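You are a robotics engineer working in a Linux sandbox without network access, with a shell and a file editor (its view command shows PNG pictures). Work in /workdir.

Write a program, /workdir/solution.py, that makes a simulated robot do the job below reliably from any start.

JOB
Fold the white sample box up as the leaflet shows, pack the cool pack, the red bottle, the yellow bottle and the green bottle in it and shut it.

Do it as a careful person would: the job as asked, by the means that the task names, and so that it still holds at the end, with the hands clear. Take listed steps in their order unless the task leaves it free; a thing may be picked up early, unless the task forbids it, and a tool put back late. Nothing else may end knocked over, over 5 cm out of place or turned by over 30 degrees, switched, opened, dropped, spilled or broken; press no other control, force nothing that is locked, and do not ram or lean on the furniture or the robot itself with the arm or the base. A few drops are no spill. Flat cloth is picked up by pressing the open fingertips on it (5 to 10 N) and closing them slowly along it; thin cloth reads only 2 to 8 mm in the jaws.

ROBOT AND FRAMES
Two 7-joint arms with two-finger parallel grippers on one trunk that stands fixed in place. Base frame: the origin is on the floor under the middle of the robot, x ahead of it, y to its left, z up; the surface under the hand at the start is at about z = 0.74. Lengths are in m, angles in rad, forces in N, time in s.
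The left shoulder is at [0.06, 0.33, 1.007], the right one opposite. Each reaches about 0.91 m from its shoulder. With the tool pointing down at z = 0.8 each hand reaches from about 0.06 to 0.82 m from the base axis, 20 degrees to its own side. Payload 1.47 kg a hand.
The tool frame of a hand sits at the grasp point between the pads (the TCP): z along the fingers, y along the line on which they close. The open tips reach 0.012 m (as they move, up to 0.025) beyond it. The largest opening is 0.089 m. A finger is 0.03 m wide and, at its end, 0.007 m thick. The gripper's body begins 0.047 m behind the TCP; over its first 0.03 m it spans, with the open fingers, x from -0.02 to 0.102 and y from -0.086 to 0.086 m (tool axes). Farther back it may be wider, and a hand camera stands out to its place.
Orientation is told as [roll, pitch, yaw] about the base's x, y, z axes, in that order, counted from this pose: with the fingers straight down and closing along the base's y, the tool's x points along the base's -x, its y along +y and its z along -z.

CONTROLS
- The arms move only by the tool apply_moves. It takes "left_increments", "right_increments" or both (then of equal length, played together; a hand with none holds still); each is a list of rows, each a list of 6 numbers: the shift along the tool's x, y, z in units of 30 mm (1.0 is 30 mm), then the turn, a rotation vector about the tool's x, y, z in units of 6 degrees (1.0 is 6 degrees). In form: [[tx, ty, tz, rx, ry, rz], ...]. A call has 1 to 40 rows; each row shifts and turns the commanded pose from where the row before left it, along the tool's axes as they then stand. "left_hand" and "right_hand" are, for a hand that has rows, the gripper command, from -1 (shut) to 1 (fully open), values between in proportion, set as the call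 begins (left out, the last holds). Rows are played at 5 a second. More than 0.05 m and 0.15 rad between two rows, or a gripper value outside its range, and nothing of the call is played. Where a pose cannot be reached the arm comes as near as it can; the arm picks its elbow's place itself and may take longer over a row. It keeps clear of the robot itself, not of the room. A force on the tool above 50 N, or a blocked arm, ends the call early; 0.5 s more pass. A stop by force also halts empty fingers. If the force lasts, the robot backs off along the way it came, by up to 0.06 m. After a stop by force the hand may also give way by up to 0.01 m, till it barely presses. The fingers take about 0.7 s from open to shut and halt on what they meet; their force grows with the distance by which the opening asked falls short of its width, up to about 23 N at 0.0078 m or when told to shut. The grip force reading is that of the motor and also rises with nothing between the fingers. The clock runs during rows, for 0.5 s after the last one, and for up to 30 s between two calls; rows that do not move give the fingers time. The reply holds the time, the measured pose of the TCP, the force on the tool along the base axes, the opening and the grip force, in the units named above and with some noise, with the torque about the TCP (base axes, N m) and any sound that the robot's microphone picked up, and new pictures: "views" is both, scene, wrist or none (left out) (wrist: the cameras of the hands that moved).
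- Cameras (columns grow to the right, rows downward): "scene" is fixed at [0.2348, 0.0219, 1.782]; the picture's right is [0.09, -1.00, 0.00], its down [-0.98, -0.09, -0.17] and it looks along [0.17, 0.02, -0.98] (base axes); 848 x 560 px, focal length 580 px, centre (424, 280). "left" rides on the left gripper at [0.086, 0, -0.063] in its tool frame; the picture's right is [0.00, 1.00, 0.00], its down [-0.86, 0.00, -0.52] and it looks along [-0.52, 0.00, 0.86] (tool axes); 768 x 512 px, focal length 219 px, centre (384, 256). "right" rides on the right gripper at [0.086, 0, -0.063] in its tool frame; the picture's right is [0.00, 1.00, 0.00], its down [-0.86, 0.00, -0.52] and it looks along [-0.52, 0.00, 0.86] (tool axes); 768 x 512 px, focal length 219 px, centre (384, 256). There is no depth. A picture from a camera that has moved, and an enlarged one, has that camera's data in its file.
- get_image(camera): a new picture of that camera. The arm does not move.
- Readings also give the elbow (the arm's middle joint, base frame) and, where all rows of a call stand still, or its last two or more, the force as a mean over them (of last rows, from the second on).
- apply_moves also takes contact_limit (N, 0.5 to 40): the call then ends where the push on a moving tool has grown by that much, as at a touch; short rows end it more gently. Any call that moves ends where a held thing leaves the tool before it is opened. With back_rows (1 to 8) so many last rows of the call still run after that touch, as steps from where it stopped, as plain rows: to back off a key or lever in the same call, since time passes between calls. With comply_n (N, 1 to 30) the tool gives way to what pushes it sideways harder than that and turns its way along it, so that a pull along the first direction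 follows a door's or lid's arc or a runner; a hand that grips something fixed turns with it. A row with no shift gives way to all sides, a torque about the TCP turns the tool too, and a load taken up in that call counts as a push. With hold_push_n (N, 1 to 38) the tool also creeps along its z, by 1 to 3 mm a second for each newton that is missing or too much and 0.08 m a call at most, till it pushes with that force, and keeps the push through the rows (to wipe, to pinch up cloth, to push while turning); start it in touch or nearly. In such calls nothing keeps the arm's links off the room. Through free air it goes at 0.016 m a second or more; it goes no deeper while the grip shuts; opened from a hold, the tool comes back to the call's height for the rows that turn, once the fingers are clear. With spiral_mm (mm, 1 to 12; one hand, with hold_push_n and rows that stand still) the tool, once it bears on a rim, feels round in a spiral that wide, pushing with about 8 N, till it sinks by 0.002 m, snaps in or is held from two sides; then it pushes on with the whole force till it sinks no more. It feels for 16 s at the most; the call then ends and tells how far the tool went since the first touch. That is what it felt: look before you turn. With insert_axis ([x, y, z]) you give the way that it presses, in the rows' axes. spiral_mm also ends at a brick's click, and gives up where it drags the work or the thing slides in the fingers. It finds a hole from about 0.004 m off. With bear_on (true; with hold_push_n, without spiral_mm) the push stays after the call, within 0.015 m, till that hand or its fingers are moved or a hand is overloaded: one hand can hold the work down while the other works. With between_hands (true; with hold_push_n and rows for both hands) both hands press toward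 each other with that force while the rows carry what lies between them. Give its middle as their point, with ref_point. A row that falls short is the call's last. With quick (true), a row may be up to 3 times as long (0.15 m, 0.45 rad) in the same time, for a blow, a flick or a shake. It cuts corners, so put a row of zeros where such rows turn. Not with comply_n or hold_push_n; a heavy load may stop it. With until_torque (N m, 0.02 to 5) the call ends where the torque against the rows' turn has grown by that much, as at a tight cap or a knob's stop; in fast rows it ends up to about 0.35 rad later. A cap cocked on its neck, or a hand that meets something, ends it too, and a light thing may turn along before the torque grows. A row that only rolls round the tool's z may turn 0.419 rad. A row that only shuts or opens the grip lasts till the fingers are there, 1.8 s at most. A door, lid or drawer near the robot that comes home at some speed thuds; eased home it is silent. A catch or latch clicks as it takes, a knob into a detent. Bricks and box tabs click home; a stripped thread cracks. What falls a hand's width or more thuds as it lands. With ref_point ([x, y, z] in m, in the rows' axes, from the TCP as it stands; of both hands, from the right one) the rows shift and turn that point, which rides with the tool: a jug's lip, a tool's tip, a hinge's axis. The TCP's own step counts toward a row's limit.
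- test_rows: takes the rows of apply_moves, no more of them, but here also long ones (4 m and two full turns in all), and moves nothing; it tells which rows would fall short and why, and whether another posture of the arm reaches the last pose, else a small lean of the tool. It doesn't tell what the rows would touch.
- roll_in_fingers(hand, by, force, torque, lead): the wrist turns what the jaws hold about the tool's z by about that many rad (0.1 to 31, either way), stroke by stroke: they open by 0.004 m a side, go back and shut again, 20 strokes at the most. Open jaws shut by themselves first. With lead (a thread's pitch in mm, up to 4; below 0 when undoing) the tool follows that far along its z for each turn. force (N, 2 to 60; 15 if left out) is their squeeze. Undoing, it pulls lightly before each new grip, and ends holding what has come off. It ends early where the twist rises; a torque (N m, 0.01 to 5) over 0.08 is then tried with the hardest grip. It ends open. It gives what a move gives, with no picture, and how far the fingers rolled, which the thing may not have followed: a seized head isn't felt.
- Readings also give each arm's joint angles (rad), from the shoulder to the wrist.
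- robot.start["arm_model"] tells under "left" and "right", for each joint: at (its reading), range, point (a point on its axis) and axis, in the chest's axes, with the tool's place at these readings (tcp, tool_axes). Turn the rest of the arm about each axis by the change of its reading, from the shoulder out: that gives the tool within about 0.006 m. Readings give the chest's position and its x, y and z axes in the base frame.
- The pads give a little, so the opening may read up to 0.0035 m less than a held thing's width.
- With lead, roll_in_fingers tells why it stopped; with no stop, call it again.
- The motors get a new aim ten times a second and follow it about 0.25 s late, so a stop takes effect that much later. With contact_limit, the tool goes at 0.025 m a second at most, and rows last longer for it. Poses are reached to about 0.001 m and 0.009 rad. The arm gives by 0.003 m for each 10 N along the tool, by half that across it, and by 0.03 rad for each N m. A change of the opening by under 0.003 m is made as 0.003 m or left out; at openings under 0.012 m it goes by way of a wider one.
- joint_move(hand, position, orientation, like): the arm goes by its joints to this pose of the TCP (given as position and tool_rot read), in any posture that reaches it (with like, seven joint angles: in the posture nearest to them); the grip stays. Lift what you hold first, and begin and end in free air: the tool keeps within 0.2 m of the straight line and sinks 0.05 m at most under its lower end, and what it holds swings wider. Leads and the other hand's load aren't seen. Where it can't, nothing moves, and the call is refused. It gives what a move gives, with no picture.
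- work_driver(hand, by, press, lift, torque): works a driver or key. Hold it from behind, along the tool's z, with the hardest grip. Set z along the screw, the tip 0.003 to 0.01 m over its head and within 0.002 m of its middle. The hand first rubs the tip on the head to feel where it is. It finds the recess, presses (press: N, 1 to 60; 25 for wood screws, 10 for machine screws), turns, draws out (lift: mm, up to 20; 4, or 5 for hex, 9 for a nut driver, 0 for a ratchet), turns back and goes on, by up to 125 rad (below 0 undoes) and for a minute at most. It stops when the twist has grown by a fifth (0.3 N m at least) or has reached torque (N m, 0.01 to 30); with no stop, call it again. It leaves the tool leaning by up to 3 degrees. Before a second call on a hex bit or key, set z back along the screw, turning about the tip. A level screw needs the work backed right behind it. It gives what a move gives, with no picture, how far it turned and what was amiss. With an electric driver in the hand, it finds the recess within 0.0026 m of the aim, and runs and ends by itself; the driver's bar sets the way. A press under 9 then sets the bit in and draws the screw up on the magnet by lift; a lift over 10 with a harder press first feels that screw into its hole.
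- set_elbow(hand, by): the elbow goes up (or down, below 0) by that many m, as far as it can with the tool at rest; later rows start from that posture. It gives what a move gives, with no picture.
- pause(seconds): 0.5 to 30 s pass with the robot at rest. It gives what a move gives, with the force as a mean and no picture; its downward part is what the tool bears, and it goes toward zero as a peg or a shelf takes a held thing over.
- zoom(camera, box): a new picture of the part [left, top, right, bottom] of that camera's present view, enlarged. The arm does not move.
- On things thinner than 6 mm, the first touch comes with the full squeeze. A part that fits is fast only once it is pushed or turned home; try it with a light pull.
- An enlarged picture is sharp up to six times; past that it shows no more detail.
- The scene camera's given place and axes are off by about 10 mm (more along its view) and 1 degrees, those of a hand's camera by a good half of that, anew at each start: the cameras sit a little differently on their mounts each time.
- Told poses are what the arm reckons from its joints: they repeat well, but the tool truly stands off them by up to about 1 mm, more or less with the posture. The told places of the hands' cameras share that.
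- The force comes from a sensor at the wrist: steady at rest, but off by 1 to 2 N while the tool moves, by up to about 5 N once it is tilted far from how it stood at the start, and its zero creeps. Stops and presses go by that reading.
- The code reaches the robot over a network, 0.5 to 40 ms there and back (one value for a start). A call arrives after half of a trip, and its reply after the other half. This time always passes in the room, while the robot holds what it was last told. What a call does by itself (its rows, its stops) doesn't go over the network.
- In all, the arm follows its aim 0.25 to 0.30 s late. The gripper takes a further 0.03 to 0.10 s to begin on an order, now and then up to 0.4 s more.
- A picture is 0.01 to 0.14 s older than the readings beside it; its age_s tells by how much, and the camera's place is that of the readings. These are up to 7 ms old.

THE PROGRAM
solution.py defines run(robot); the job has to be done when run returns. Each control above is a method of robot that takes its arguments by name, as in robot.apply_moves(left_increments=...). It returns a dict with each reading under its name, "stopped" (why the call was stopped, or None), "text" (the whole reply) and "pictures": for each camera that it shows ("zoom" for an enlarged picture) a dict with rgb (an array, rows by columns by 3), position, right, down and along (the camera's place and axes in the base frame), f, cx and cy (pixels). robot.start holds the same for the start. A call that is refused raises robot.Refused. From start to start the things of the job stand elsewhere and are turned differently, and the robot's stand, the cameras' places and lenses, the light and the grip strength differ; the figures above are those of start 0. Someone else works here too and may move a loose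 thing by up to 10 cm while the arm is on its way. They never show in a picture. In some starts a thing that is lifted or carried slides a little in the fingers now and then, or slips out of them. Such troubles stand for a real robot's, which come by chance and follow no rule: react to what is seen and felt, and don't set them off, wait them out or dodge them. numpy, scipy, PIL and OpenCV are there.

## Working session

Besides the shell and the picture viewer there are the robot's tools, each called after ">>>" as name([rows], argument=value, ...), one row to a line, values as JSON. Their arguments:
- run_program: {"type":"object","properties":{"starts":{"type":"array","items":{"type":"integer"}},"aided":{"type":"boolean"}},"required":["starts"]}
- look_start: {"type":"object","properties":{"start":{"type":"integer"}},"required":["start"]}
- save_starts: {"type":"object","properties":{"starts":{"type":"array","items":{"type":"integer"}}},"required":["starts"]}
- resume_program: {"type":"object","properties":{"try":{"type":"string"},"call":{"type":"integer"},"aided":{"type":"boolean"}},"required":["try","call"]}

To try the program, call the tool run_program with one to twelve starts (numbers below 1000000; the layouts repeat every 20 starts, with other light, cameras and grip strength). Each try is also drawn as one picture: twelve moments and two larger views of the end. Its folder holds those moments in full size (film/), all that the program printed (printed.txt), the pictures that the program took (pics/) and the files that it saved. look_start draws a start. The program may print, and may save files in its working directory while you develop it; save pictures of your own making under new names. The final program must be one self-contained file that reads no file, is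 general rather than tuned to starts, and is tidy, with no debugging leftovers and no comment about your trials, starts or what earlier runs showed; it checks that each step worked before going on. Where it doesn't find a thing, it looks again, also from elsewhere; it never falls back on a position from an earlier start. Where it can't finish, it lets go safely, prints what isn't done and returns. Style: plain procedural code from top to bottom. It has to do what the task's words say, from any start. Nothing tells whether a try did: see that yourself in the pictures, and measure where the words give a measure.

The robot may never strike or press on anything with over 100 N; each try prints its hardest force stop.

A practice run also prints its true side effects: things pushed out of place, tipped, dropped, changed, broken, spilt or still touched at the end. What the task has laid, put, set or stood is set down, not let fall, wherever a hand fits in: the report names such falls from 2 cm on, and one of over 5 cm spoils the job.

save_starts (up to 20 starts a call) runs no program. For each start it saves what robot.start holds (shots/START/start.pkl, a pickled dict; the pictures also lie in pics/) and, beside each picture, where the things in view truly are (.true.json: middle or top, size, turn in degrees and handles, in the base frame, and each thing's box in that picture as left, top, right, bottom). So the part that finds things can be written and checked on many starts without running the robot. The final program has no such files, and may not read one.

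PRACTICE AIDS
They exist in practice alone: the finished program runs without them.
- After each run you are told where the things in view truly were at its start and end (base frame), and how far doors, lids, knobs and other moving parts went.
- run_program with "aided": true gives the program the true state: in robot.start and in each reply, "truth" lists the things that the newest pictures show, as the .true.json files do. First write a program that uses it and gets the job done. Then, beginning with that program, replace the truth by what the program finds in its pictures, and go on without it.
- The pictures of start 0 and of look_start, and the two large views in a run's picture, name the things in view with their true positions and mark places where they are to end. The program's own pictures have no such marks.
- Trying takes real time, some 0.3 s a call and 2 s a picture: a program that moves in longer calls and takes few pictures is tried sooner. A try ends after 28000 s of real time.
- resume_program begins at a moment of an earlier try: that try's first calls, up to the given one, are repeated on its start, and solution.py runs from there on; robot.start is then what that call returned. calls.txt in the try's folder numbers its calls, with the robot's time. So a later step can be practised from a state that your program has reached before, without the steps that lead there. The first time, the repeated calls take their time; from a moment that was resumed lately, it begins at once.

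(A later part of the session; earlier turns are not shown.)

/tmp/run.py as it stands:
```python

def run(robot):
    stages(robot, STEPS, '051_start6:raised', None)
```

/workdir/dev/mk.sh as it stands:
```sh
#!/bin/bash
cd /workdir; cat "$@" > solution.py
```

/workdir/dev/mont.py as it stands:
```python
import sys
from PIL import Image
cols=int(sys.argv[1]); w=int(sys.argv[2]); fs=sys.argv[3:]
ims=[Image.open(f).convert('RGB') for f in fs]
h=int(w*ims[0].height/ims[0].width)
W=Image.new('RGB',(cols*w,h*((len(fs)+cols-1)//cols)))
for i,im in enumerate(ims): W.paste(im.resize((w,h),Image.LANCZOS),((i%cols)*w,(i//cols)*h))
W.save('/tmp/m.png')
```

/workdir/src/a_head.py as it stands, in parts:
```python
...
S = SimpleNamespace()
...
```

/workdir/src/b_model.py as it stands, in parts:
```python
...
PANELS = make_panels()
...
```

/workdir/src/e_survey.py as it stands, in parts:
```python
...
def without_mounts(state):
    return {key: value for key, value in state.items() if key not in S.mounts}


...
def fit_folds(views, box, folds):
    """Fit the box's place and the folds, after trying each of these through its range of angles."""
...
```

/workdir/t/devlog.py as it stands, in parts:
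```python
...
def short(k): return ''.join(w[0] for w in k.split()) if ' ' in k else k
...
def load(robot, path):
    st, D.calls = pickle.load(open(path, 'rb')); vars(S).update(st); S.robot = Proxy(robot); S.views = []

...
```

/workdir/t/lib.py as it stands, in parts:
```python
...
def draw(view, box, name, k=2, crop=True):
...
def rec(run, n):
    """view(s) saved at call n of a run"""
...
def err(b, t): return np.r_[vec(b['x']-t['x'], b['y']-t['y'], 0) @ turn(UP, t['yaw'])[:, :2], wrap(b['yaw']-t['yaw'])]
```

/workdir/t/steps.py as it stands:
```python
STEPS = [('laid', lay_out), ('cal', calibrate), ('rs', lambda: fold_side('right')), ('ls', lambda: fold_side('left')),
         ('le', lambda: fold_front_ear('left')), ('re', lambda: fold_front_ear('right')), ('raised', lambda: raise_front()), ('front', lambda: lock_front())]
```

View /tmp/m.png

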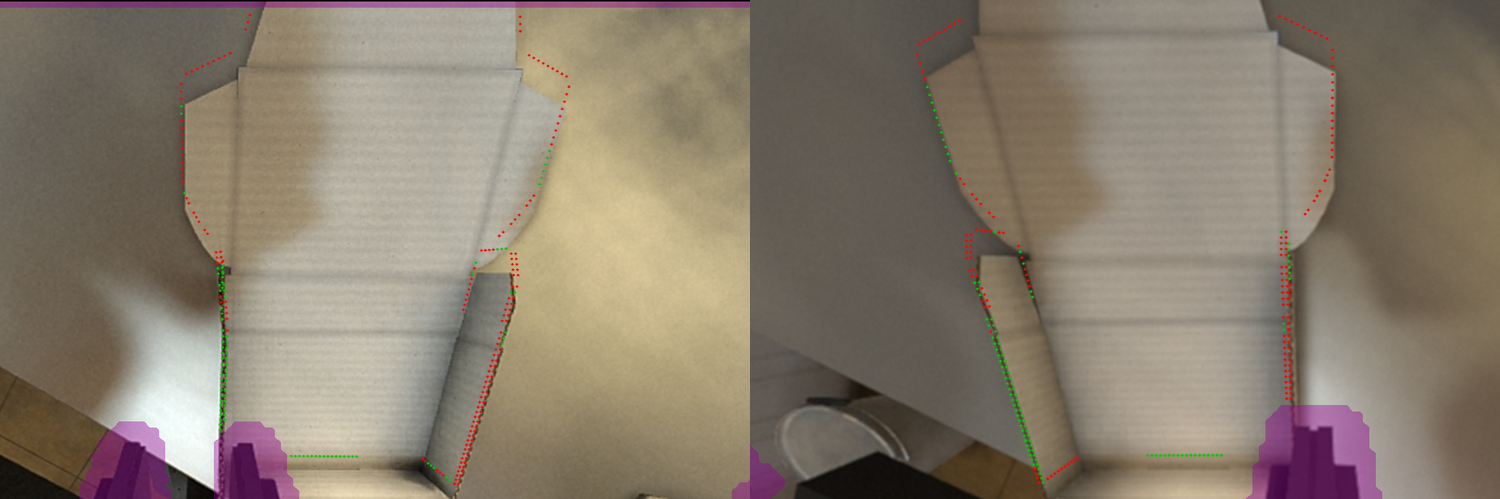

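```bash
cd /workdir; cat > /tmp/a.py <<'E'
exec(open('/workdir/t/lib.py').read())
run='/workdir/runs/053_start6'; S.mounts = rec(run, 199)[0].d['mounts']; S.mount_doubt = 2
def sh(b,t): print('seen %.2f merit %.0f' % (b['seen'], b['merit']), err(b,t), {short(k): (round(b[k]), t.get(k)) for k in PANELS if k in b})
V = rec(run,199)+rec(run,200); st,_ = pickle.load(open(run+'/S_front.pkl','rb')); b = st['box']; sh(b, V[1].true); print(V[0].true, V[1].true)
print({k: (v.get('pivot'), v['centre']) for k, v in V[1].T.items() if 'box' in k})
for i in range(2): b = without_mounts(fit_folds(V, b, {})); sh(b, V[1].true)
draw(V[0], b, '/tmp/a.png'); draw(V[1], b, '/tmp/b.png')
E
python3 /tmp/a.py; python3 dev/mont.py 2 750 /tmp/a.png /tmp/b.png
```

```text
seen 0.82 merit 274 [-0.37  2.36  0.26] {'front': (91, 89.4), 'top': (86, 81.5), 'inner': (86, 97.4), 'ls': (88, 88.7), 'lfe': (91, None), 'lbe': (-5, -5.9), 'rs': (89, 88.7), 'rfe': (90, None), 'rbe': (-1, -0.8)}
{'x': np.float64(427.6), 'y': np.float64(203.2), 'yaw': np.float64(-56.15149337043339), 'front': 89.4, 'top': 81.5, 'inner': 97.4, 'back': 0.0, 'left side': 88.7, 'left back ear': -5.9, 'right side': 88.7, 'right front ear': 89.5, 'right back ear': -0.8, 'right wing': 1.0} {'x': np.float64(427.6), 'y': np.float64(203.2), 'yaw': np.float64(-56.15149337043339), 'front': 89.4, 'top': 81.5, 'inner': 97.4, 'back': 0.0, 'left side': 88.7, 'left back ear': -5.9, 'left wing': 0.8, 'right side': 88.7, 'right back ear': -0.8, 'right wing': 1.0}Traceback (most recent call last):
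  File "/tmp/a.py", line 5, in <module>
    print({k: (v.get('pivot'), v['centre']) for k, v in V[1].T.items() if 'box' in k})
                               ~^^^^^^^^^^
KeyError: 'centre'
```

View /tmp/m.png

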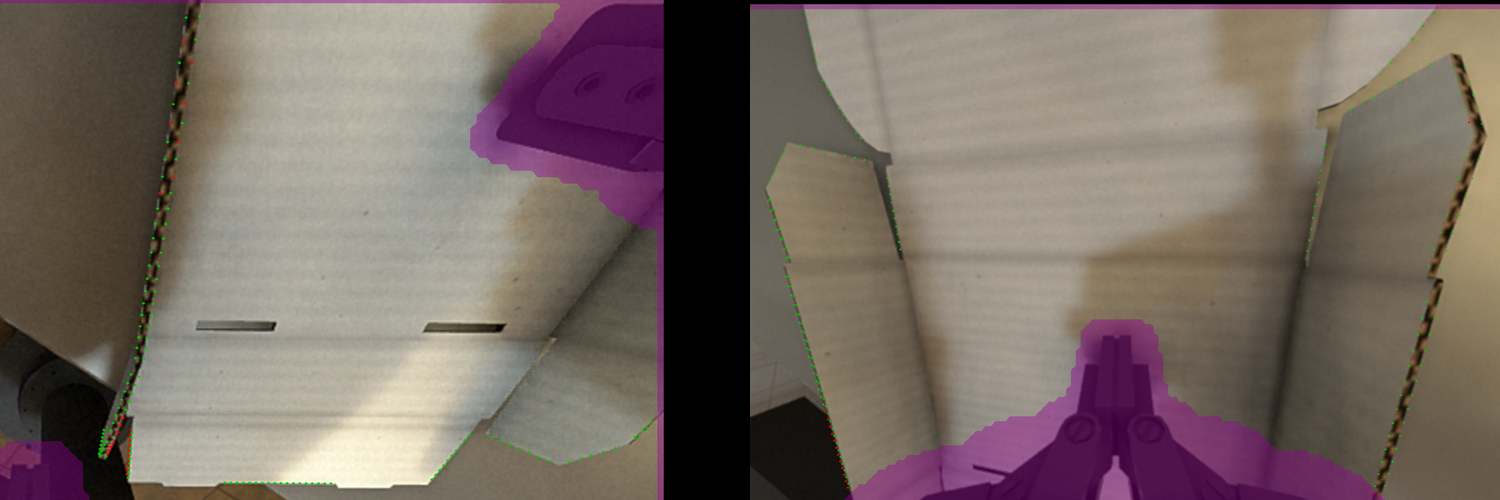

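```bash
cd /workdir; ls; ls src t dev; wc -l src/*.py t/*.py; cat go.sh mk.sh
```

```text
__pycache__
dev
go.sh
mk.sh
pics
runs
shots
solution.py
src
start0
t
dev:
base.py
e1.py
e10.py
e11.py
e12.py
e13.py
e14.py
e15.py
e16.py
e17.py
e2.py
e3.py
e4.py
e5.py
e6.py
e7.py
e8.py
e9.py
fitk.py
grip_rect.py
kin.py
mk.sh
mont.py
ops.py
ortho.py
outl.py

src:
a_head.py
b_model.py
c_vision.py
d_motion.py
e_survey.py
f_plan.py
g_tray.py
y_main.py

t:
devlog.py
lib.py
r1.py
r2.py
show.py
steps.py
t1.py
t2.py
t3.py
t4.py
t5.py
x.py
   70 src/a_head.py
   90 src/b_model.py
  191 src/c_vision.py
  216 src/d_motion.py
  136 src/e_survey.py
  160 src/f_plan.py
  224 src/g_tray.py
    8 src/y_main.py
   91 t/devlog.py
   44 t/lib.py
   10 t/r1.py
   14 t/r2.py
    9 t/show.py
    2 t/steps.py
   11 t/t1.py
   16 t/t2.py
    9 t/t3.py
   13 t/t4.py
   12 t/t5.py
   37 t/x.py
 1363 total
#!/bin/bash
# go.sh [from] [upto]
cd /workdir; f=${1:+\'$1\'}; u=${2:+\'$2\'}; [ "$1" = "-" ] && f=
printf "\ndef run(robot):\n    stages(robot, STEPS, ${f:-None}, ${u:-None})\n" > /tmp/run.py
./mk.sh t/steps.py $EXTRA /tmp/run.py
#!/bin/bash
cd /workdir; cat src/[a-y]_*.py t/devlog.py "$@" > solution.py; python3 -m py_compile solution.py && wc -l solution.py
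```

```bash
cd /workdir; cat src/a_head.py src/b_model.py src/c_vision.py
```

```text
"""Fold the sample box, pack the cool pack and the three bottles in it and shut it.

Lengths are in mm and angles in degrees, except where the robot is spoken to. Heights count from
the table. The box frame sits under the middle of the box's base: x across, y toward the lid.
"""
import re
from types import SimpleNamespace

import cv2
import numpy as np
from scipy import ndimage, sparse
from scipy.optimize import least_squares
from scipy.sparse.csgraph import dijkstra
from scipy.spatial.transform import Rotation

HANDS = ('left', 'right')
EX, EY, UP = np.eye(3)
TOOL_DOWN = np.diag([-1.0, 1.0, -1.0])
CAMERA = np.array([86.0, 0.0, -63.0])
TABLE = 740.0
OPEN = 88.8
CARD = 3.0

S = SimpleNamespace()


class Trouble(Exception):
    """A step could not be done."""


# ---------------------------------------------------------------- geometry

def vec(*values):
    return np.array(values, float)


def unit(v):
    return np.asarray(v, float) / np.linalg.norm(v, axis=-1, keepdims=True)


def cos(degrees):
    return np.cos(np.radians(degrees))


def sin(degrees):
    return np.sin(np.radians(degrees))


def wrap(degrees):
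    return (degrees + 180) % 360 - 180


def turn(axis, degrees):
    x, y, z = axis
    k = np.array([[0, -z, y], [z, 0, -x], [-y, x, 0]])
    return np.eye(3) + sin(degrees) * k + (1 - cos(degrees)) * k @ k


def axes(fingers, camera):
    """Tool axes from the way that the fingers point and the side that the camera is on."""
    z = unit(fingers)
    x = unit(camera - z * (z @ camera))
    return np.stack([x, np.cross(z, x), z], 1)


def tip_reach(gap):
    """How far the fingertips stand out beyond the TCP at this opening."""
    return np.sqrt(55 ** 2 - (gap / 2 - 9) ** 2) - 30.04


# ---------------------------------------------------------------- the box as hinged panels

def make_panels():
    """For each panel: its parent, a point of its crease, the way out from the crease, its outline
    on the flat blank and which sides of that outline are cut edges."""
    def across(*half):
        return [(-x, y) for x, y in reversed(half)] + list(half)

    panels = {
        'base': (None, (0, 0), (0, 1), across((96.5, -69), (96.5, 69)), ()),
        'front': ('base', (0, -69), (0, -1), across((97, -69), (97, -112.2)), ()),
        'top': ('front', (0, -112.2), (0, -1), across((93.5, -112.2), (93.5, -119)), ()),
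        'inner': ('top', (0, -119), (0, -1), across(
            (93.5, -119), (91, -159.3), (70.5, -159.31), (36, -159.32)), (2, 4, 7)),
        'back': ('base', (0, 69), (0, 1), across((96.5, 69), (96.5, 112)), (0, 2)),
        'lid': ('back', (0, 112), (0, 1), across((92, 112), (92, 240.3)), ()),
        'flap': ('lid', (0, 240.3), (0, 1), across((87.3, 240.3), (75.5, 274.5)), (0, 2, 3)),
    }
    for side, s in (('left', -1), ('right', 1)):
        def mirrored(*points):
            return [(s * x, y) for x, y in points]

        panels[side + ' side'] = ('base', (s * 96.5, 0), (s, 0), mirrored(
            (96.5, -65.8), (139.5, -65.8), (139.5, 65.8), (96.5, 65.8)), (1,))
        panels[side + ' front ear'] = (side + ' side', (0, -65.8), (0, -1), mirrored(
            (99.3, -65.8), (137.6, -65.8), (137.6, -101), (127.6, -121.1), (99.3, -121.1)), (1, 2, 3))
        panels[side + ' back ear'] = (side + ' side', (0, 65.8), (0, 1), mirrored(
            (99.3, 65.8), (137.6, 65.8), (137.6, 96), (127.6, 116.4), (99.3, 116.4)), (1, 2, 3))
        panels[side + ' wing'] = ('lid', (s * 92, 0), (s, 0), mirrored(
            (92, 118.3), (98.8, 119.8), (106.4, 124.3), (113, 132), (120.8, 143.8), (127, 156.5), (127, 220),
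            (92, 233.3)), (2, 3, 4, 5, 6))
    return panels


def make_rims():
    """Points along both rims of every cut edge: panel, place, direction, way out and face."""
    rims = []
    for index, (_, _, _, outline, cuts) in enumerate(PANELS.values()):
        corners = np.array([(x, y, CARD / 2) for x, y in outline])
        for side in cuts:
            a, b = corners[side], corners[(side + 1) % len(corners)]
            along = unit(b - a)
            out = np.cross(along, UP)
            out *= np.sign(out @ (a - corners.mean(0)))
            count = int(np.linalg.norm(b - a) / 4)
            for share in (np.arange(count) + 1) / (count + 1):
                for face in (UP, -UP):
                    rims.append((index, a + share * (b - a) + face * CARD / 2, along, out, face))
    return [np.array(column) for column in zip(*rims)]


PANELS = make_panels()
RIM_PANEL, *RIMS = make_rims()


def panel_frames(box):
    """Rotation and offset that take each panel from the flat blank to where it is on the table."""
    frames = {}
    for name, (parent, crease, out, _, _) in PANELS.items():
        if parent is None:
            frames[name] = turn(UP, box['yaw']), vec(box['x'], box['y'], 0)
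            continue
        rot, offset = frames[parent]
        fold = turn((out[1], -out[0], 0), box.get(name, 0))
        pivot = vec(*crease, CARD / 2)
        frames[name] = rot @ fold, rot @ (pivot - fold @ pivot) + offset
    return frames


def placed_rims(box):
    rots, offsets = (np.array(part)[RIM_PANEL] for part in zip(*panel_frames(box).values()))
    point, along, out, face = (np.einsum('nij,nj->ni', rots, v) for v in RIMS)
    return point + offsets, along, out, face


def hidden_by_card(box, points, eye):
    hidden = np.zeros(len(points), bool)
    for index, (name, (rot, offset)) in enumerate(panel_frames(box).items()):
        local = (points - offset) @ rot
        ray = unit((eye - points) @ rot)
        distance = (CARD / 2 - local[:, 2]) / (ray[:, 2] + 1e-9)
        hit = local[:, :2] + distance[:, None] * ray[:, :2]
        corners = np.array(PANELS[name][3], float)
        sides = np.roll(corners, -1, 0) - corners
        way = hit[:, None] - corners
        cross = sides[:, 0] * way[..., 1] - sides[:, 1] * way[..., 0]
        hidden |= (distance > 2) & (RIM_PANEL != index) & ((cross > 0).all(1) | (cross < 0).all(1))
    return hidden


# ---------------------------------------------------------------- pictures

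def camera(view, mounts=None):
    """Place and axes of a view's camera, corrected for how it truly sits on its mount."""
    error = [(mounts or S.mounts)[view.hand, k] for k in range(6)]
    return (view.position + view.axes @ error[:3],
            view.axes @ Rotation.from_rotvec(np.radians(error[3:])).as_matrix())


def project(view, points, mounts=None):
    eye, rot = camera(view, mounts)
    local = (points - eye) @ rot
    return view.centre + view.f * local[..., :2] / np.maximum(local[..., 2:], 1)


def on_plane(view, pixels, height):
    eye, rot = camera(view)
    rays = np.concatenate([(pixels - view.centre) / view.f, np.ones_like(pixels[..., :1])], -1) @ rot.T
    return eye + rays * (height - eye[2]) / np.minimum(rays[..., 2:], -1e-3)


def sample(image, pixels):
    """The image at these pixels, 0 outside it."""
    pixels = np.asarray(pixels, np.float32) - 0.5
    grid = pixels.reshape(len(pixels), -1, 2)
    return cv2.remap(image, grid, None, cv2.INTER_LINEAR).reshape(pixels.shape[:-1] + image.shape[2:])


def hand_balls(reply, hand):
    """Balls (middle, radius) that together cover a hand and its wrist."""
    gap = 1000 * reply[hand + '_finger_gap']
    tip = tip_reach(gap)
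    balls = [((x, s * (gap / 2 + 5), tip - back), 10)
             for s in (-1, 1) for x in (-11, 0, 11) for back in range(4, 50, 9)]
    balls += [((0, s * (gap / 2 + 10 + share * (36 - gap / 2)), tip - 48 - 20 * share), 19)
              for s in (-1, 1) for share in (0, 0.5, 1)]
    balls += [((0, y, -70), 30) for y in (-40, -20, 0, 20, 40)]
    balls += [((x, 0, z), 50) for x, z in ((0, -100), (55, -100), (0, -150), (0, -200), (0, -250))]
    position, rot = read_pose(reply, hand)
    return [(position + rot @ middle, radius) for middle, radius in balls]


def make_view(reply, hand, key=None):
    """A hand camera's picture, with a mask of the part that the hands leave clear."""
    picture = reply['pictures'][key or hand]
    rgb = np.asarray(picture['rgb'])
    position, rot = read_pose(reply, hand)
    view = SimpleNamespace(
        hand=hand, rgb=rgb, f=picture['f'], centre=vec(picture['cx'], picture['cy']),
        position=position + rot @ CAMERA,
        axes=np.stack([picture['right'], picture['down'], picture['along']], 1),
        light=np.log(cv2.GaussianBlur(rgb.astype(np.float32), (0, 0), 0.6) + 25))
    eye, rot = camera(view)
    rows, columns = np.mgrid[2:rgb.shape[0]:4, 2:rgb.shape[1]:4]
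    rays = unit(np.dstack([columns - view.centre[0], rows - view.centre[1], np.full(rows.shape, view.f)]))
    clear = rays[..., 1] < 0.78 * rays[..., 2]
    for owner in HANDS:
        for middle, radius in hand_balls(reply, owner)[:-5 if owner == hand else None]:
            way = (middle - eye) @ rot
            clear &= rays @ way < np.sqrt(max(way @ way - (radius + S.mount_doubt) ** 2, 0))
    clear[[0, -1]] = clear[:, [0, -1]] = False
    view.clear = cv2.resize(clear.astype(np.float32), rgb.shape[1::-1])
    return view


# ---------------------------------------------------------------- finding the box

def rims_in_view(view, box, mounts=None):
    """The rim points that a view shows, and for each the way in the picture across its edge and
    whether the dark cut face shows on that side."""
    point, along, out, face = placed_rims(box)
    eye, _ = camera(view, mounts)
    sight = unit(eye - point)
    pixel = project(view, point, mounts)
    across = unit(project(view, point + along, mounts) - pixel + 1e-9)[:, ::-1] * (1, -1)
    width = ((project(view, point - face * CARD, mounts) - pixel) * across).sum(1)
    across *= np.where(width < 0, -1, 1)[:, None]
    dark = ((sight * out).sum(1) > 0) & (abs(width) > 0.7)
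    shown = dark | ((sight * face).sum(1) > 0)
    shown &= (abs((sight * along).sum(1)) < 0.93) & ~hidden_by_card(box, point, eye)
    return shown, pixel, across, dark


def edge_maps(view, slack):
    """For eight directions, how clearly an edge of that direction lies within slack pixels."""
    gx, gy = (cv2.Sobel(view.light, -1, *order) / 8 for order in ((1, 0), (0, 1)))
    xx, yy, xy = (cv2.GaussianBlur((a * b).mean(2), (0, 0), 1.0) for a, b in ((gx, gx), (gy, gy), (gx, gy)))
    energy = np.hypot(xx - yy, 2 * xy)
    strength = np.clip((np.sqrt(energy) - 0.012) / 0.03, 0, 1) * view.clear
    direction = np.arctan2(2 * xy, xx - yy)
    disc = cv2.getStructuringElement(cv2.MORPH_ELLIPSE, (2 * slack + 1, 2 * slack + 1))
    maps = np.array([cv2.GaussianBlur(cv2.dilate(
        strength * np.maximum(np.cos(direction - np.float32(k * np.pi / 4)), 0) ** 2, disc), (0, 0), slack / 2)
        for k in range(8)])
    return maps - 0.8 * maps.mean(0)


def edge_score(view, maps, points, along):
    """The summed edge evidence for each set of points, which run in these directions."""
    pixel = project(view, points)
    way = project(view, points + along) - pixel
    kind = np.round(np.arctan2(way[..., 0], -way[..., 1]) * 8 / np.pi).astype(int) % 8
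    column, row = np.clip(pixel, 0, np.array(maps.shape[:0:-1]) - 1).astype(int).T
    return maps[kind, row.T, column.T].sum(-1)


def search_box(views, box, spread, turning, step):
    """The likeliest places of a box of this shape, up to spread and turning away from its own."""
    maps = [edge_maps(view, max(2, round(0.7 * step * view.f / camera(view)[0][2]))) for view in views]
    shown = np.any([rims_in_view(view, box)[0] for view in views], 0)
    keep = np.flatnonzero(shown & (RIMS[3][:, 2] > 0) | shown & ~np.roll(shown, 1))[::3]
    points, along = (part[keep] for part in placed_rims(box)[:2])
    pivot = points.mean(0) * (1, 1, 0)
    shifts = np.arange(-spread, spread + 1, step)
    shifts = np.stack(np.meshgrid(shifts, shifts, [0], indexing='ij'), -1).reshape(-1, 1, 3)
    turns = np.arange(-turning, turning + 0.1, step / 2.5)
    scores = np.array([sum(edge_score(view, m, (points - pivot) @ turn(UP, t).T + pivot + shifts,
                                      along @ turn(UP, t).T) for view, m in zip(views, maps)) for t in turns])
    cube = scores.reshape(len(turns), *[round(len(shifts) ** 0.5)] * 2)
    peaks = np.flatnonzero(cube == ndimage.maximum_filter(cube, 5))
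    for peak in peaks[np.argsort(-scores.flat[peaks])][:4]:
        t, shift = turns[peak // len(shifts)], shifts[peak % len(shifts), 0]
        x, y, _ = turn(UP, t) @ (vec(box['x'], box['y'], 0) - pivot) + pivot + shift
        yield dict(box, x=x, y=y, yaw=wrap(box['yaw'] + t))


def match_edges(view, box, mounts, reach):
    """For each rim point in view, the likeliest edge within reach steps across it. A step is a pixel,
    or a millimetre where that is more."""
    shown, pixel, across, dark = rims_in_view(view, box, mounts)
    index = np.flatnonzero(shown & (sample(view.clear, pixel) > 0.99))
    if not len(index):
        return index, pixel[index], across[index], np.zeros(0)
    eye, rot = camera(view, mounts)
    size = np.maximum(1, view.f / ((placed_rims(box)[0][index] - eye) @ rot[:, 2:]))
    pixel, across, dark = pixel[index], across[index] * size, dark[index]
    steps = np.arange(-reach - 1, reach + 1.1, 0.5)
    strip = pixel[:, None, None] + steps[:, None, None] * across[:, None, None]
    strip = strip + np.arange(-2, 3)[:, None] * (across[:, ::-1] * (1, -1))[:, None, None]
    profile = sample(view.light, strip).mean(2)
    slope, steps = profile[:, 2:] - profile[:, :-2], steps[1:-1]
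    strength = np.where(dark[:, None], -slope.mean(2), np.sqrt((slope ** 2).mean(2)))
    strength[sample(view.clear, strip[:, 1:-1, 2]) < 0.99] = 0
    left, middle, right = strength[:, :-2], strength[:, 1:-1], strength[:, 2:]
    merit = (middle >= left) * (middle > right) * np.sqrt(np.maximum(middle - 0.012, 0))
    merit *= np.exp(-(steps[1:-1] / reach) ** 2)
    best = np.arange(len(index)), merit.argmax(1)
    fine = 0.25 * (left - right)[best] / np.minimum((left - 2 * middle + right)[best], -1e-6)
    found = pixel + across * (steps[1:-1][best[1]] + np.clip(fine, -0.5, 0.5))[:, None]
    return index, found, across / size ** 2, (merit[best] > 0) * np.clip((middle[best] - 0.012) / 0.03, 0, 1)


def fit_box(views, box, doubt, reaches=(8, 6, 4, 3, 2, 2)):
    """Move the box's place, its folds or the cameras' mounts, each as far as its doubt suggests,
    till the rims lie on the pictures' edges. 'seen' tells which share of them then do, 'merit' how
    many more than by chance."""
    prior = {**S.mounts, **box}
    keys, spread = list(doubt), np.array(list(doubt.values()), float)

    def varied(change):
        return {**prior, **{k: prior.get(k, 0) + c for k, c in zip(keys, change * spread)}}

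    def misses(change):
        state = varied(change)
        points = placed_rims(state)[0]
        return np.concatenate([((project(view, points[index], state) - found) * across).sum(1)
                               for view, (index, found, across, _) in zip(views, matches)])

    change = np.zeros(len(keys))
    for reach in reaches:
        matches = [match_edges(view, varied(change), varied(change), reach) for view in views]
        strength = np.concatenate([match[3] for match in matches])
        miss = misses(change)
        slopes = np.zeros((len(miss), len(keys)))
        for k, nudge in enumerate(np.eye(len(keys)) / 1000):
            slopes[:, k] = 1000 * (misses(change + nudge) - miss)
        step = np.zeros(len(keys))
        for _ in range(8):
            weight = 0.5 * strength / (1 + ((miss + slopes @ step) / (0.35 * reach)) ** 2) ** 2
            step = -np.linalg.solve(slopes.T * weight @ slopes + np.eye(len(keys)),
                                    slopes.T * weight @ miss + change)
        change = change + step
    state = varied(change)
    good = strength * (abs(misses(change)) < 1)
    return {**state, 'seen': good.sum() / max(len(good), 1), 'merit': (good - 0.3).sum()}


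def merit_of(views, box):
    return fit_box(views, box, {}, (2,))['merit']
```

```bash
cd /workdir; cat src/d_motion.py src/e_survey.py
```

```text
# ---------------------------------------------------------------- the arms

JOINT_GIVE = vec(0.9, 0.78, 1.05, 1.25, 0.8, 1.2, 1.0) * 1e-6


def read_pose(reply, hand):
    rot = Rotation.from_euler('xyz', reply[hand + '_tool_rot']).as_matrix() @ TOOL_DOWN
    return 1000 * np.array(reply[hand + '_position']) - UP * TABLE, rot


def read_arm(start, hand):
    model, chest = start['arm_model'][hand], np.array(start['chest axes'])
    origin = 1000 * np.array(start['chest position']) - UP * TABLE
    return SimpleNamespace(
        at=np.array(model['at']), limits=np.array(model['range']).T,
        points=origin + 1000 * np.array(model['point']) @ chest, axes=unit(np.array(model['axis']) @ chest),
        tcp=origin + 1000 * np.array(model['tcp']) @ chest,
        rot=Rotation.from_matrix((np.array(model['tool_axes']) @ chest).T).as_matrix())


def arm_at(hand, joints):
    """The tool's pose at these joint angles, and the place and direction of each joint's axis."""
    arm, rot, offset = S.arms[hand], np.eye(3), np.zeros(3)
    points, directions = np.zeros((2, 7, 3))
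    for k in range(7):
        points[k], directions[k] = rot @ arm.points[k] + offset, rot @ arm.axes[k]
        rot = rot @ turn(arm.axes[k], np.degrees(joints[k] - arm.at[k]))
        offset = points[k] - rot @ arm.points[k]
    return rot @ arm.tcp + offset, rot @ arm.rot, points, directions


def posture_for(hand, pose):
    """Joint angles with the elbow up that reach the pose, or None."""
    arm = S.arms[hand]
    way = pose[0] - arm.points[0]
    easy = vec(np.arctan2(way[1], way[0]) * arm.axes[0][2], 0, 0, 1.8, 0, 1.3, 0)
    for roll in (0, -2, 2):
        joints = easy + roll * np.eye(7)[6]
        for count in range(50):
            position, rot, points, directions = arm_at(hand, joints)
            miss = np.r_[(pose[0] - position) / 1000, 0.2 * Rotation.from_matrix(pose[1] @ rot.T).as_rotvec()]
            slopes = np.vstack([np.cross(directions, position - points).T / 1000, 0.2 * directions.T])
            inverse = slopes.T @ np.linalg.inv(slopes @ slopes.T + 1e-4 * np.eye(6))
            step = inverse @ miss * min(1, 0.1 / np.linalg.norm(miss))
            if count < 35:
                step += (np.eye(7) - inverse @ slopes) @ ((easy - joints) * (0, 0.05, 0.3, 0, 0.1, 0.05, 0.02))
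            joints = np.clip(joints + step * 0.4 / max(0.4, abs(step).max()),
                             arm.limits[0] + 0.15, arm.limits[1] - 0.15)
        if np.linalg.norm(miss) < 1e-3 and joints[3] > 0.55:
            return joints
    return None


def give(hand, wrist=1.0):
    """How far the fingertips yield for each newton, in the box's axes. The wrist's share ends at 25 N."""
    position, rot, points, directions = arm_at(hand, S.last[hand + '_joint angles'])
    levers = np.cross(directions, position + 24 * rot[:, 2] - points).T
    world = levers * JOINT_GIVE @ levers.T + wrist * (0.19 * np.eye(3) + 0.08 * np.outer(rot[:, 2], rot[:, 2]))
    return box_axes().T @ world @ box_axes()


def box_axes():
    return turn(UP, S.box['yaw'])


def on_box(tip, rot, gap=0.0, point=(0, 0), box=None):
    """The pose that puts a point at the level of the fingertips at tip; all in the box's frame."""
    box = box or S.box
    frame = turn(UP, box['yaw'])
    return vec(box['x'], box['y'], 0) + frame @ (tip - rot @ vec(*point, tip_reach(gap))), frame @ rot


def shifted(hand, by):
    position, rot = S.aim[hand]
    return position + box_axes() @ by, rot


def opening(hand):
    return 1000 * S.last[hand + '_finger_gap']


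def fingertips(hand):
    position, rot = read_pose(S.last, hand)
    return (position + rot[:, 2] * tip_reach(opening(hand)) - (S.box['x'], S.box['y'], 0)) @ box_axes()


def aimed_tips(hand):
    position, rot = S.aim[hand]
    return (position + rot[:, 2] * tip_reach(0) - (S.box['x'], S.box['y'], 0)) @ box_axes()


def force(hand):
    return np.array(S.last.get(hand + '_mean force', S.last[hand + '_force'])) @ box_axes()


def other(hand):
    return HANDS[hand == 'left']


def take_reply(reply):
    S.last = reply
    S.clicks += str(reply.get('heard', '')).count('click')
    return reply


def between(a, b, share):
    swing = Rotation.from_matrix(a[1].T @ b[1]).as_rotvec()
    return a[0] + share * (b[0] - a[0]), a[1] @ Rotation.from_rotvec(share * swing).as_matrix()


def increment(a, b):
    swing = Rotation.from_matrix(a[1].T @ b[1]).as_rotvec(degrees=True)
    return np.r_[(b[0] - a[0]) @ a[1] / 30, swing / 6]


def move(paths, grips=None, step=30, swing=7, settle=0, touch=None, carrying=False):
    """Take the hands through their poses together, by at most step and swing a row, and set the
    openings in grips. True if the end was reached, False if a touch or a lost load came first."""
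    grips = grips or {}
    paths = {hand: [path] if isinstance(path, tuple) else list(path) for hand, path in paths.items()}
    paths.update({hand: [S.aim[hand]] for hand in grips if hand not in paths})
    rows = [dict(S.aim)]
    for k in range(max(map(len, paths.values()))):
        last, goal = rows[-1], {hand: path[min(k, len(path) - 1)] for hand, path in paths.items()}
        parts = np.array([increment(last[hand], goal[hand]).reshape(2, 3) for hand in goal])
        count = max(1, int(np.ceil((np.linalg.norm(parts, axis=2) * (30 / step, 6 / swing)).max() - 1e-6)))
        rows += [{**last, **{hand: between(last[hand], goal[hand], (n + 1) / count) for hand in goal}}
                 for n in range(count)]
    rows = rows[1:] + rows[-1:] * settle
    moving = list(paths)
    for _ in range(len(rows) + 3):
        part = [S.aim] + rows[:40]
        order = {hand + '_increments': [increment(a[hand], b[hand]).tolist() for a, b in zip(part, part[1:])]
                 for hand in moving}
        order.update({hand + '_hand': float(np.clip(2 * gap / OPEN - 1, -1, 1)) for hand, gap in grips.items()})
        if touch:
            order['contact_limit'] = touch
        stopped = take_reply(S.robot.apply_moves(**order))['stopped']
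        if not stopped:
            S.aim, rows = dict(part[-1]), rows[40:]
            if not rows:
                return True
            continue
        S.aim = {hand: read_pose(S.last, hand) for hand in HANDS}
        let_go = 'left the tool' in stopped
        if not let_go and not touch:
            raise Trouble('an arm was stopped: ' + stopped)
        if carrying or not let_go:
            return False
        row = re.search(r'row (\d+)', stopped)
        rows, moving = rows[min(int(row[1]) if row else 40, len(rows)) - 1:], HANDS
        rows.insert(0, {hand: between(S.aim[hand], rows[0][hand], 0.5) for hand in HANDS})
    raise Trouble('an arm keeps being stopped')


def go(hand, path, gap=None, **how):
    return move({hand: path}, None if gap is None else {hand: gap}, **how)


def grip(hand, gap, settle=3):
    move({}, {hand: gap}, settle=settle)


def lower(hand, pose):
    """Go down gently to a pose in free air."""
    if not go(hand, pose, step=20, settle=2, touch=6):
        go(hand, shifted(hand, UP * 25))
        raise Trouble(f'the {hand} hand met something on its way down')


def swing_to(hand, pose):
    """Go by the joints to a pose high above the table, with the elbow up."""
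    joints = posture_for(hand, pose)
    if joints is None:
        raise Trouble(f'the {hand} arm cannot reach that far')
    reply = take_reply(S.robot.joint_move(
        hand=hand, position=((pose[0] + UP * TABLE) / 1000).tolist(), like=joints.tolist(),
        orientation=Rotation.from_matrix(pose[1] @ TOOL_DOWN).as_euler('xyz').tolist()))
    S.aim[hand] = pose
    if reply['stopped']:
        S.aim = {hand: read_pose(reply, hand) for hand in HANDS}
        raise Trouble('an arm was stopped: ' + reply['stopped'])


def heading(v):
    return np.degrees(np.arctan2(v[1], v[0]))


def toward(degrees):
    return vec(cos(degrees), sin(degrees), 0)


def roll_of(hand, pose):
    """How far the camera's side is turned from pointing away from the shoulder."""
    side = pose[1][:, 0] - pose[1][2, 0] * (pose[1][:, 2] - UP) / (pose[1][2, 2] - 1)
    return wrap(heading(side) - heading(pose[0] - S.arms[hand].points[0]))


def way_to(hand, pose, clear):
    """Poses that take a hand up to where its fingertips are clear, across and down to pose, without
    turning its wrist through the limit."""
    start, end = ((position + UP * max(0, clear + 24 - position[2]), rot) for position, rot in (S.aim[hand], pose))
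    middle = between(start, end, 0.5)
    if abs(roll_of(hand, end) - roll_of(hand, start)) > 150:
        roll = (roll_of(hand, end) + roll_of(hand, start)) / 2
        middle = middle[0], axes(-UP, toward(heading(middle[0] - S.arms[hand].points[0]) + roll))
    return [start, middle, end, pose]


def travel(poses, clear, grips=None):
    move({hand: way_to(hand, pose, clear) for hand, pose in poses.items()}, grips, step=35, swing=8, settle=1)
    for hand, pose in poses.items():
        if np.linalg.norm(increment(read_pose(S.last, hand), pose)) > 0.3:
            raise Trouble(f'the {hand} arm fell short of where it had to be')


# ---------------------------------------------------------------- keeping track of the box

MIDDLE = vec(0, 57, 0)
PLACE = dict(x=15, y=15, yaw=8)


def snap(hand):
    return make_view({**S.last, 'pictures': S.robot.get_image(camera=hand)['pictures']}, hand)


def lookout(hand, spot, height, roll=0, tilt=16):
    """A pose with the camera over a spot, or as near to it as the arm reaches with ease."""
    away = heading(spot[:2] - S.arms[hand].points[0, :2])
    side = toward(away + roll)
    rot = axes(side * sin(tilt) - UP * cos(tilt), side)
    for short in sorted(range(-150, 400, 30), key=abs):
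        pose = vec(*spot[:2], height) - toward(away) * short - rot @ CAMERA, rot
        if pose[0][0] < 600 and posture_for(hand, pose) is not None:
            return pose
    raise Trouble(f'the {hand} arm cannot look there')


def parked(hand):
    return lookout(hand, vec(440, 540 if hand == 'left' else -220), 300)


def box_point(point, box=None):
    box = box or S.box
    return vec(box['x'], box['y'], 0) + point @ turn(UP, box['yaw']).T


def mount_doubt(*hands):
    return {(hand, k): doubt for hand in hands for k, doubt in enumerate((5, 5, 10, 0.6, 0.6, 0.6))}


def without_mounts(state):
    return {key: value for key, value in state.items() if key not in S.mounts}


def apart(a, b):
    """How far the box's corners lie apart between two places."""
    corners = vec(96, 69, 0) * [(1, 1, 0), (1, -1, 0), (-1, 1, 0), (-1, -1, 0)]
    return np.linalg.norm(box_point(corners, a) - box_point(corners, b), axis=1).max()


def spot_blank(view):
    """The flat blank, wherever a view shows it, or None."""
    nadir = camera(view)[0]
    fits = [fit_box([view], box, {**PLACE, **mount_doubt(view.hand)})
            for box in search_box([view], dict(x=nadir[0] + 40, y=nadir[1], yaw=0), 276, 180, 12)]
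    best = max(fits, key=lambda fit: fit['merit'])
    return without_mounts(best) if best['seen'] > 0.7 and best['merit'] > 80 else None


def find_blank(spot):
    """Look for the flat blank from above a spot, then from elsewhere; give the view that found it."""
    for spot in (spot, vec(480, 250), vec(420, 430), vec(600, 250), vec(440, 80)):
        travel({'left': lookout('left', spot, 320)}, 150, {'left': 0})
        view = snap('left')
        S.box = spot_blank(view)
        if S.box:
            return view
    raise Trouble('the blank is not to be seen')


def watching(hand, height=170):
    """A pose from which this hand's camera sees the whole box while the other's does so too."""
    return on_box(vec(115 if hand == 'right' else -115, 30, height), axes(vec(0, 0.2, -1), EY))


def calibrate():
    """Look at the flat blank from several sides and work out how the cameras sit on the hands."""
    for _ in range(3):
        views = []
        for hand in HANDS:
            middle = box_point(MIDDLE)
            aside = 110 * toward(heading(middle - S.arms[hand].points[0]) + 90)
            for way in (1, -1):
                travel({other(hand): parked(other(hand)),
                        hand: lookout(hand, middle + way * aside, 280, way * 80)}, 150)
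                views.append(snap(hand))
            views.append(snap(other(hand)))
        travel({hand: watching(hand) for hand in HANDS}, 150)
        views += [snap(hand) for hand in HANDS]
        S.box = spot_blank(views[-2]) or S.box
        fit = fit_box(views, S.box, {**PLACE, **mount_doubt(*HANDS)}, (14, 12, 10, 8, 6, 4, 3, 2, 2))
        S.box = without_mounts(fit)
        alone = [fit_box([views[k]], fit, PLACE) for k in (0, 1, 3, 4, 6, 7)]
        if all(one['seen'] > 0.55 and apart(one, fit) < 3 for one in alone):
            S.mounts, S.mount_doubt = {key: fit[key] for key in S.mounts}, 2
            return
    raise Trouble('the cameras give no steady view of the blank')


def fit_folds(views, box, folds):
    """Fit the box's place and the folds, after trying each of these through its range of angles."""
    box = fit_box(views, box, dict(x=4, y=4, yaw=2))
    for name, (low, high) in folds.items():
        tried = [{**box, name: angle} for angle in np.arange(low, high + 1, 2.5)]
        box = max(tried, key=lambda state: merit_of(views, state))
    bent = {name: 3 for name in PANELS if name in folds or name in box}
    return fit_box(views, box, dict(bent, x=3, y=3, yaw=1.5), (4, 3, 2, 2))


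def trusted(fit):
    return fit['seen'] > 0.55 and fit['merit'] > 25


def track(hands, folds=None):
    """Update the box from these hands' cameras where they stand. False if it is not made out."""
    views, folds = [snap(hand) for hand in hands], folds or {}
    fit = fit_folds(views, S.box, folds)
    if not trusted(fit) or fit['seen'] < 0.75:
        fits = [fit_folds(views, fit_box(views, box, PLACE), folds)
                for box in search_box(views, S.box, 136, 45, 8)]
        fit = max([fit] + fits, key=lambda one: one['merit'])
    if trusted(fit):
        S.box = without_mounts(fit)
    return trusted(fit)


def overview(folds=None, hands=HANDS):
    """Look at the box from above, and from higher up if that is not enough."""
    for height in (170, 230, 280):
        travel({hand: watching(hand, height) for hand in hands}, 90)
        if track(hands, folds):
            return
    raise Trouble('the box is not to be seen')


def stayed(hands):
    """Whether the box still is where it was last seen."""
    before = S.box
    return track(hands) and apart(before, S.box) < 4
```

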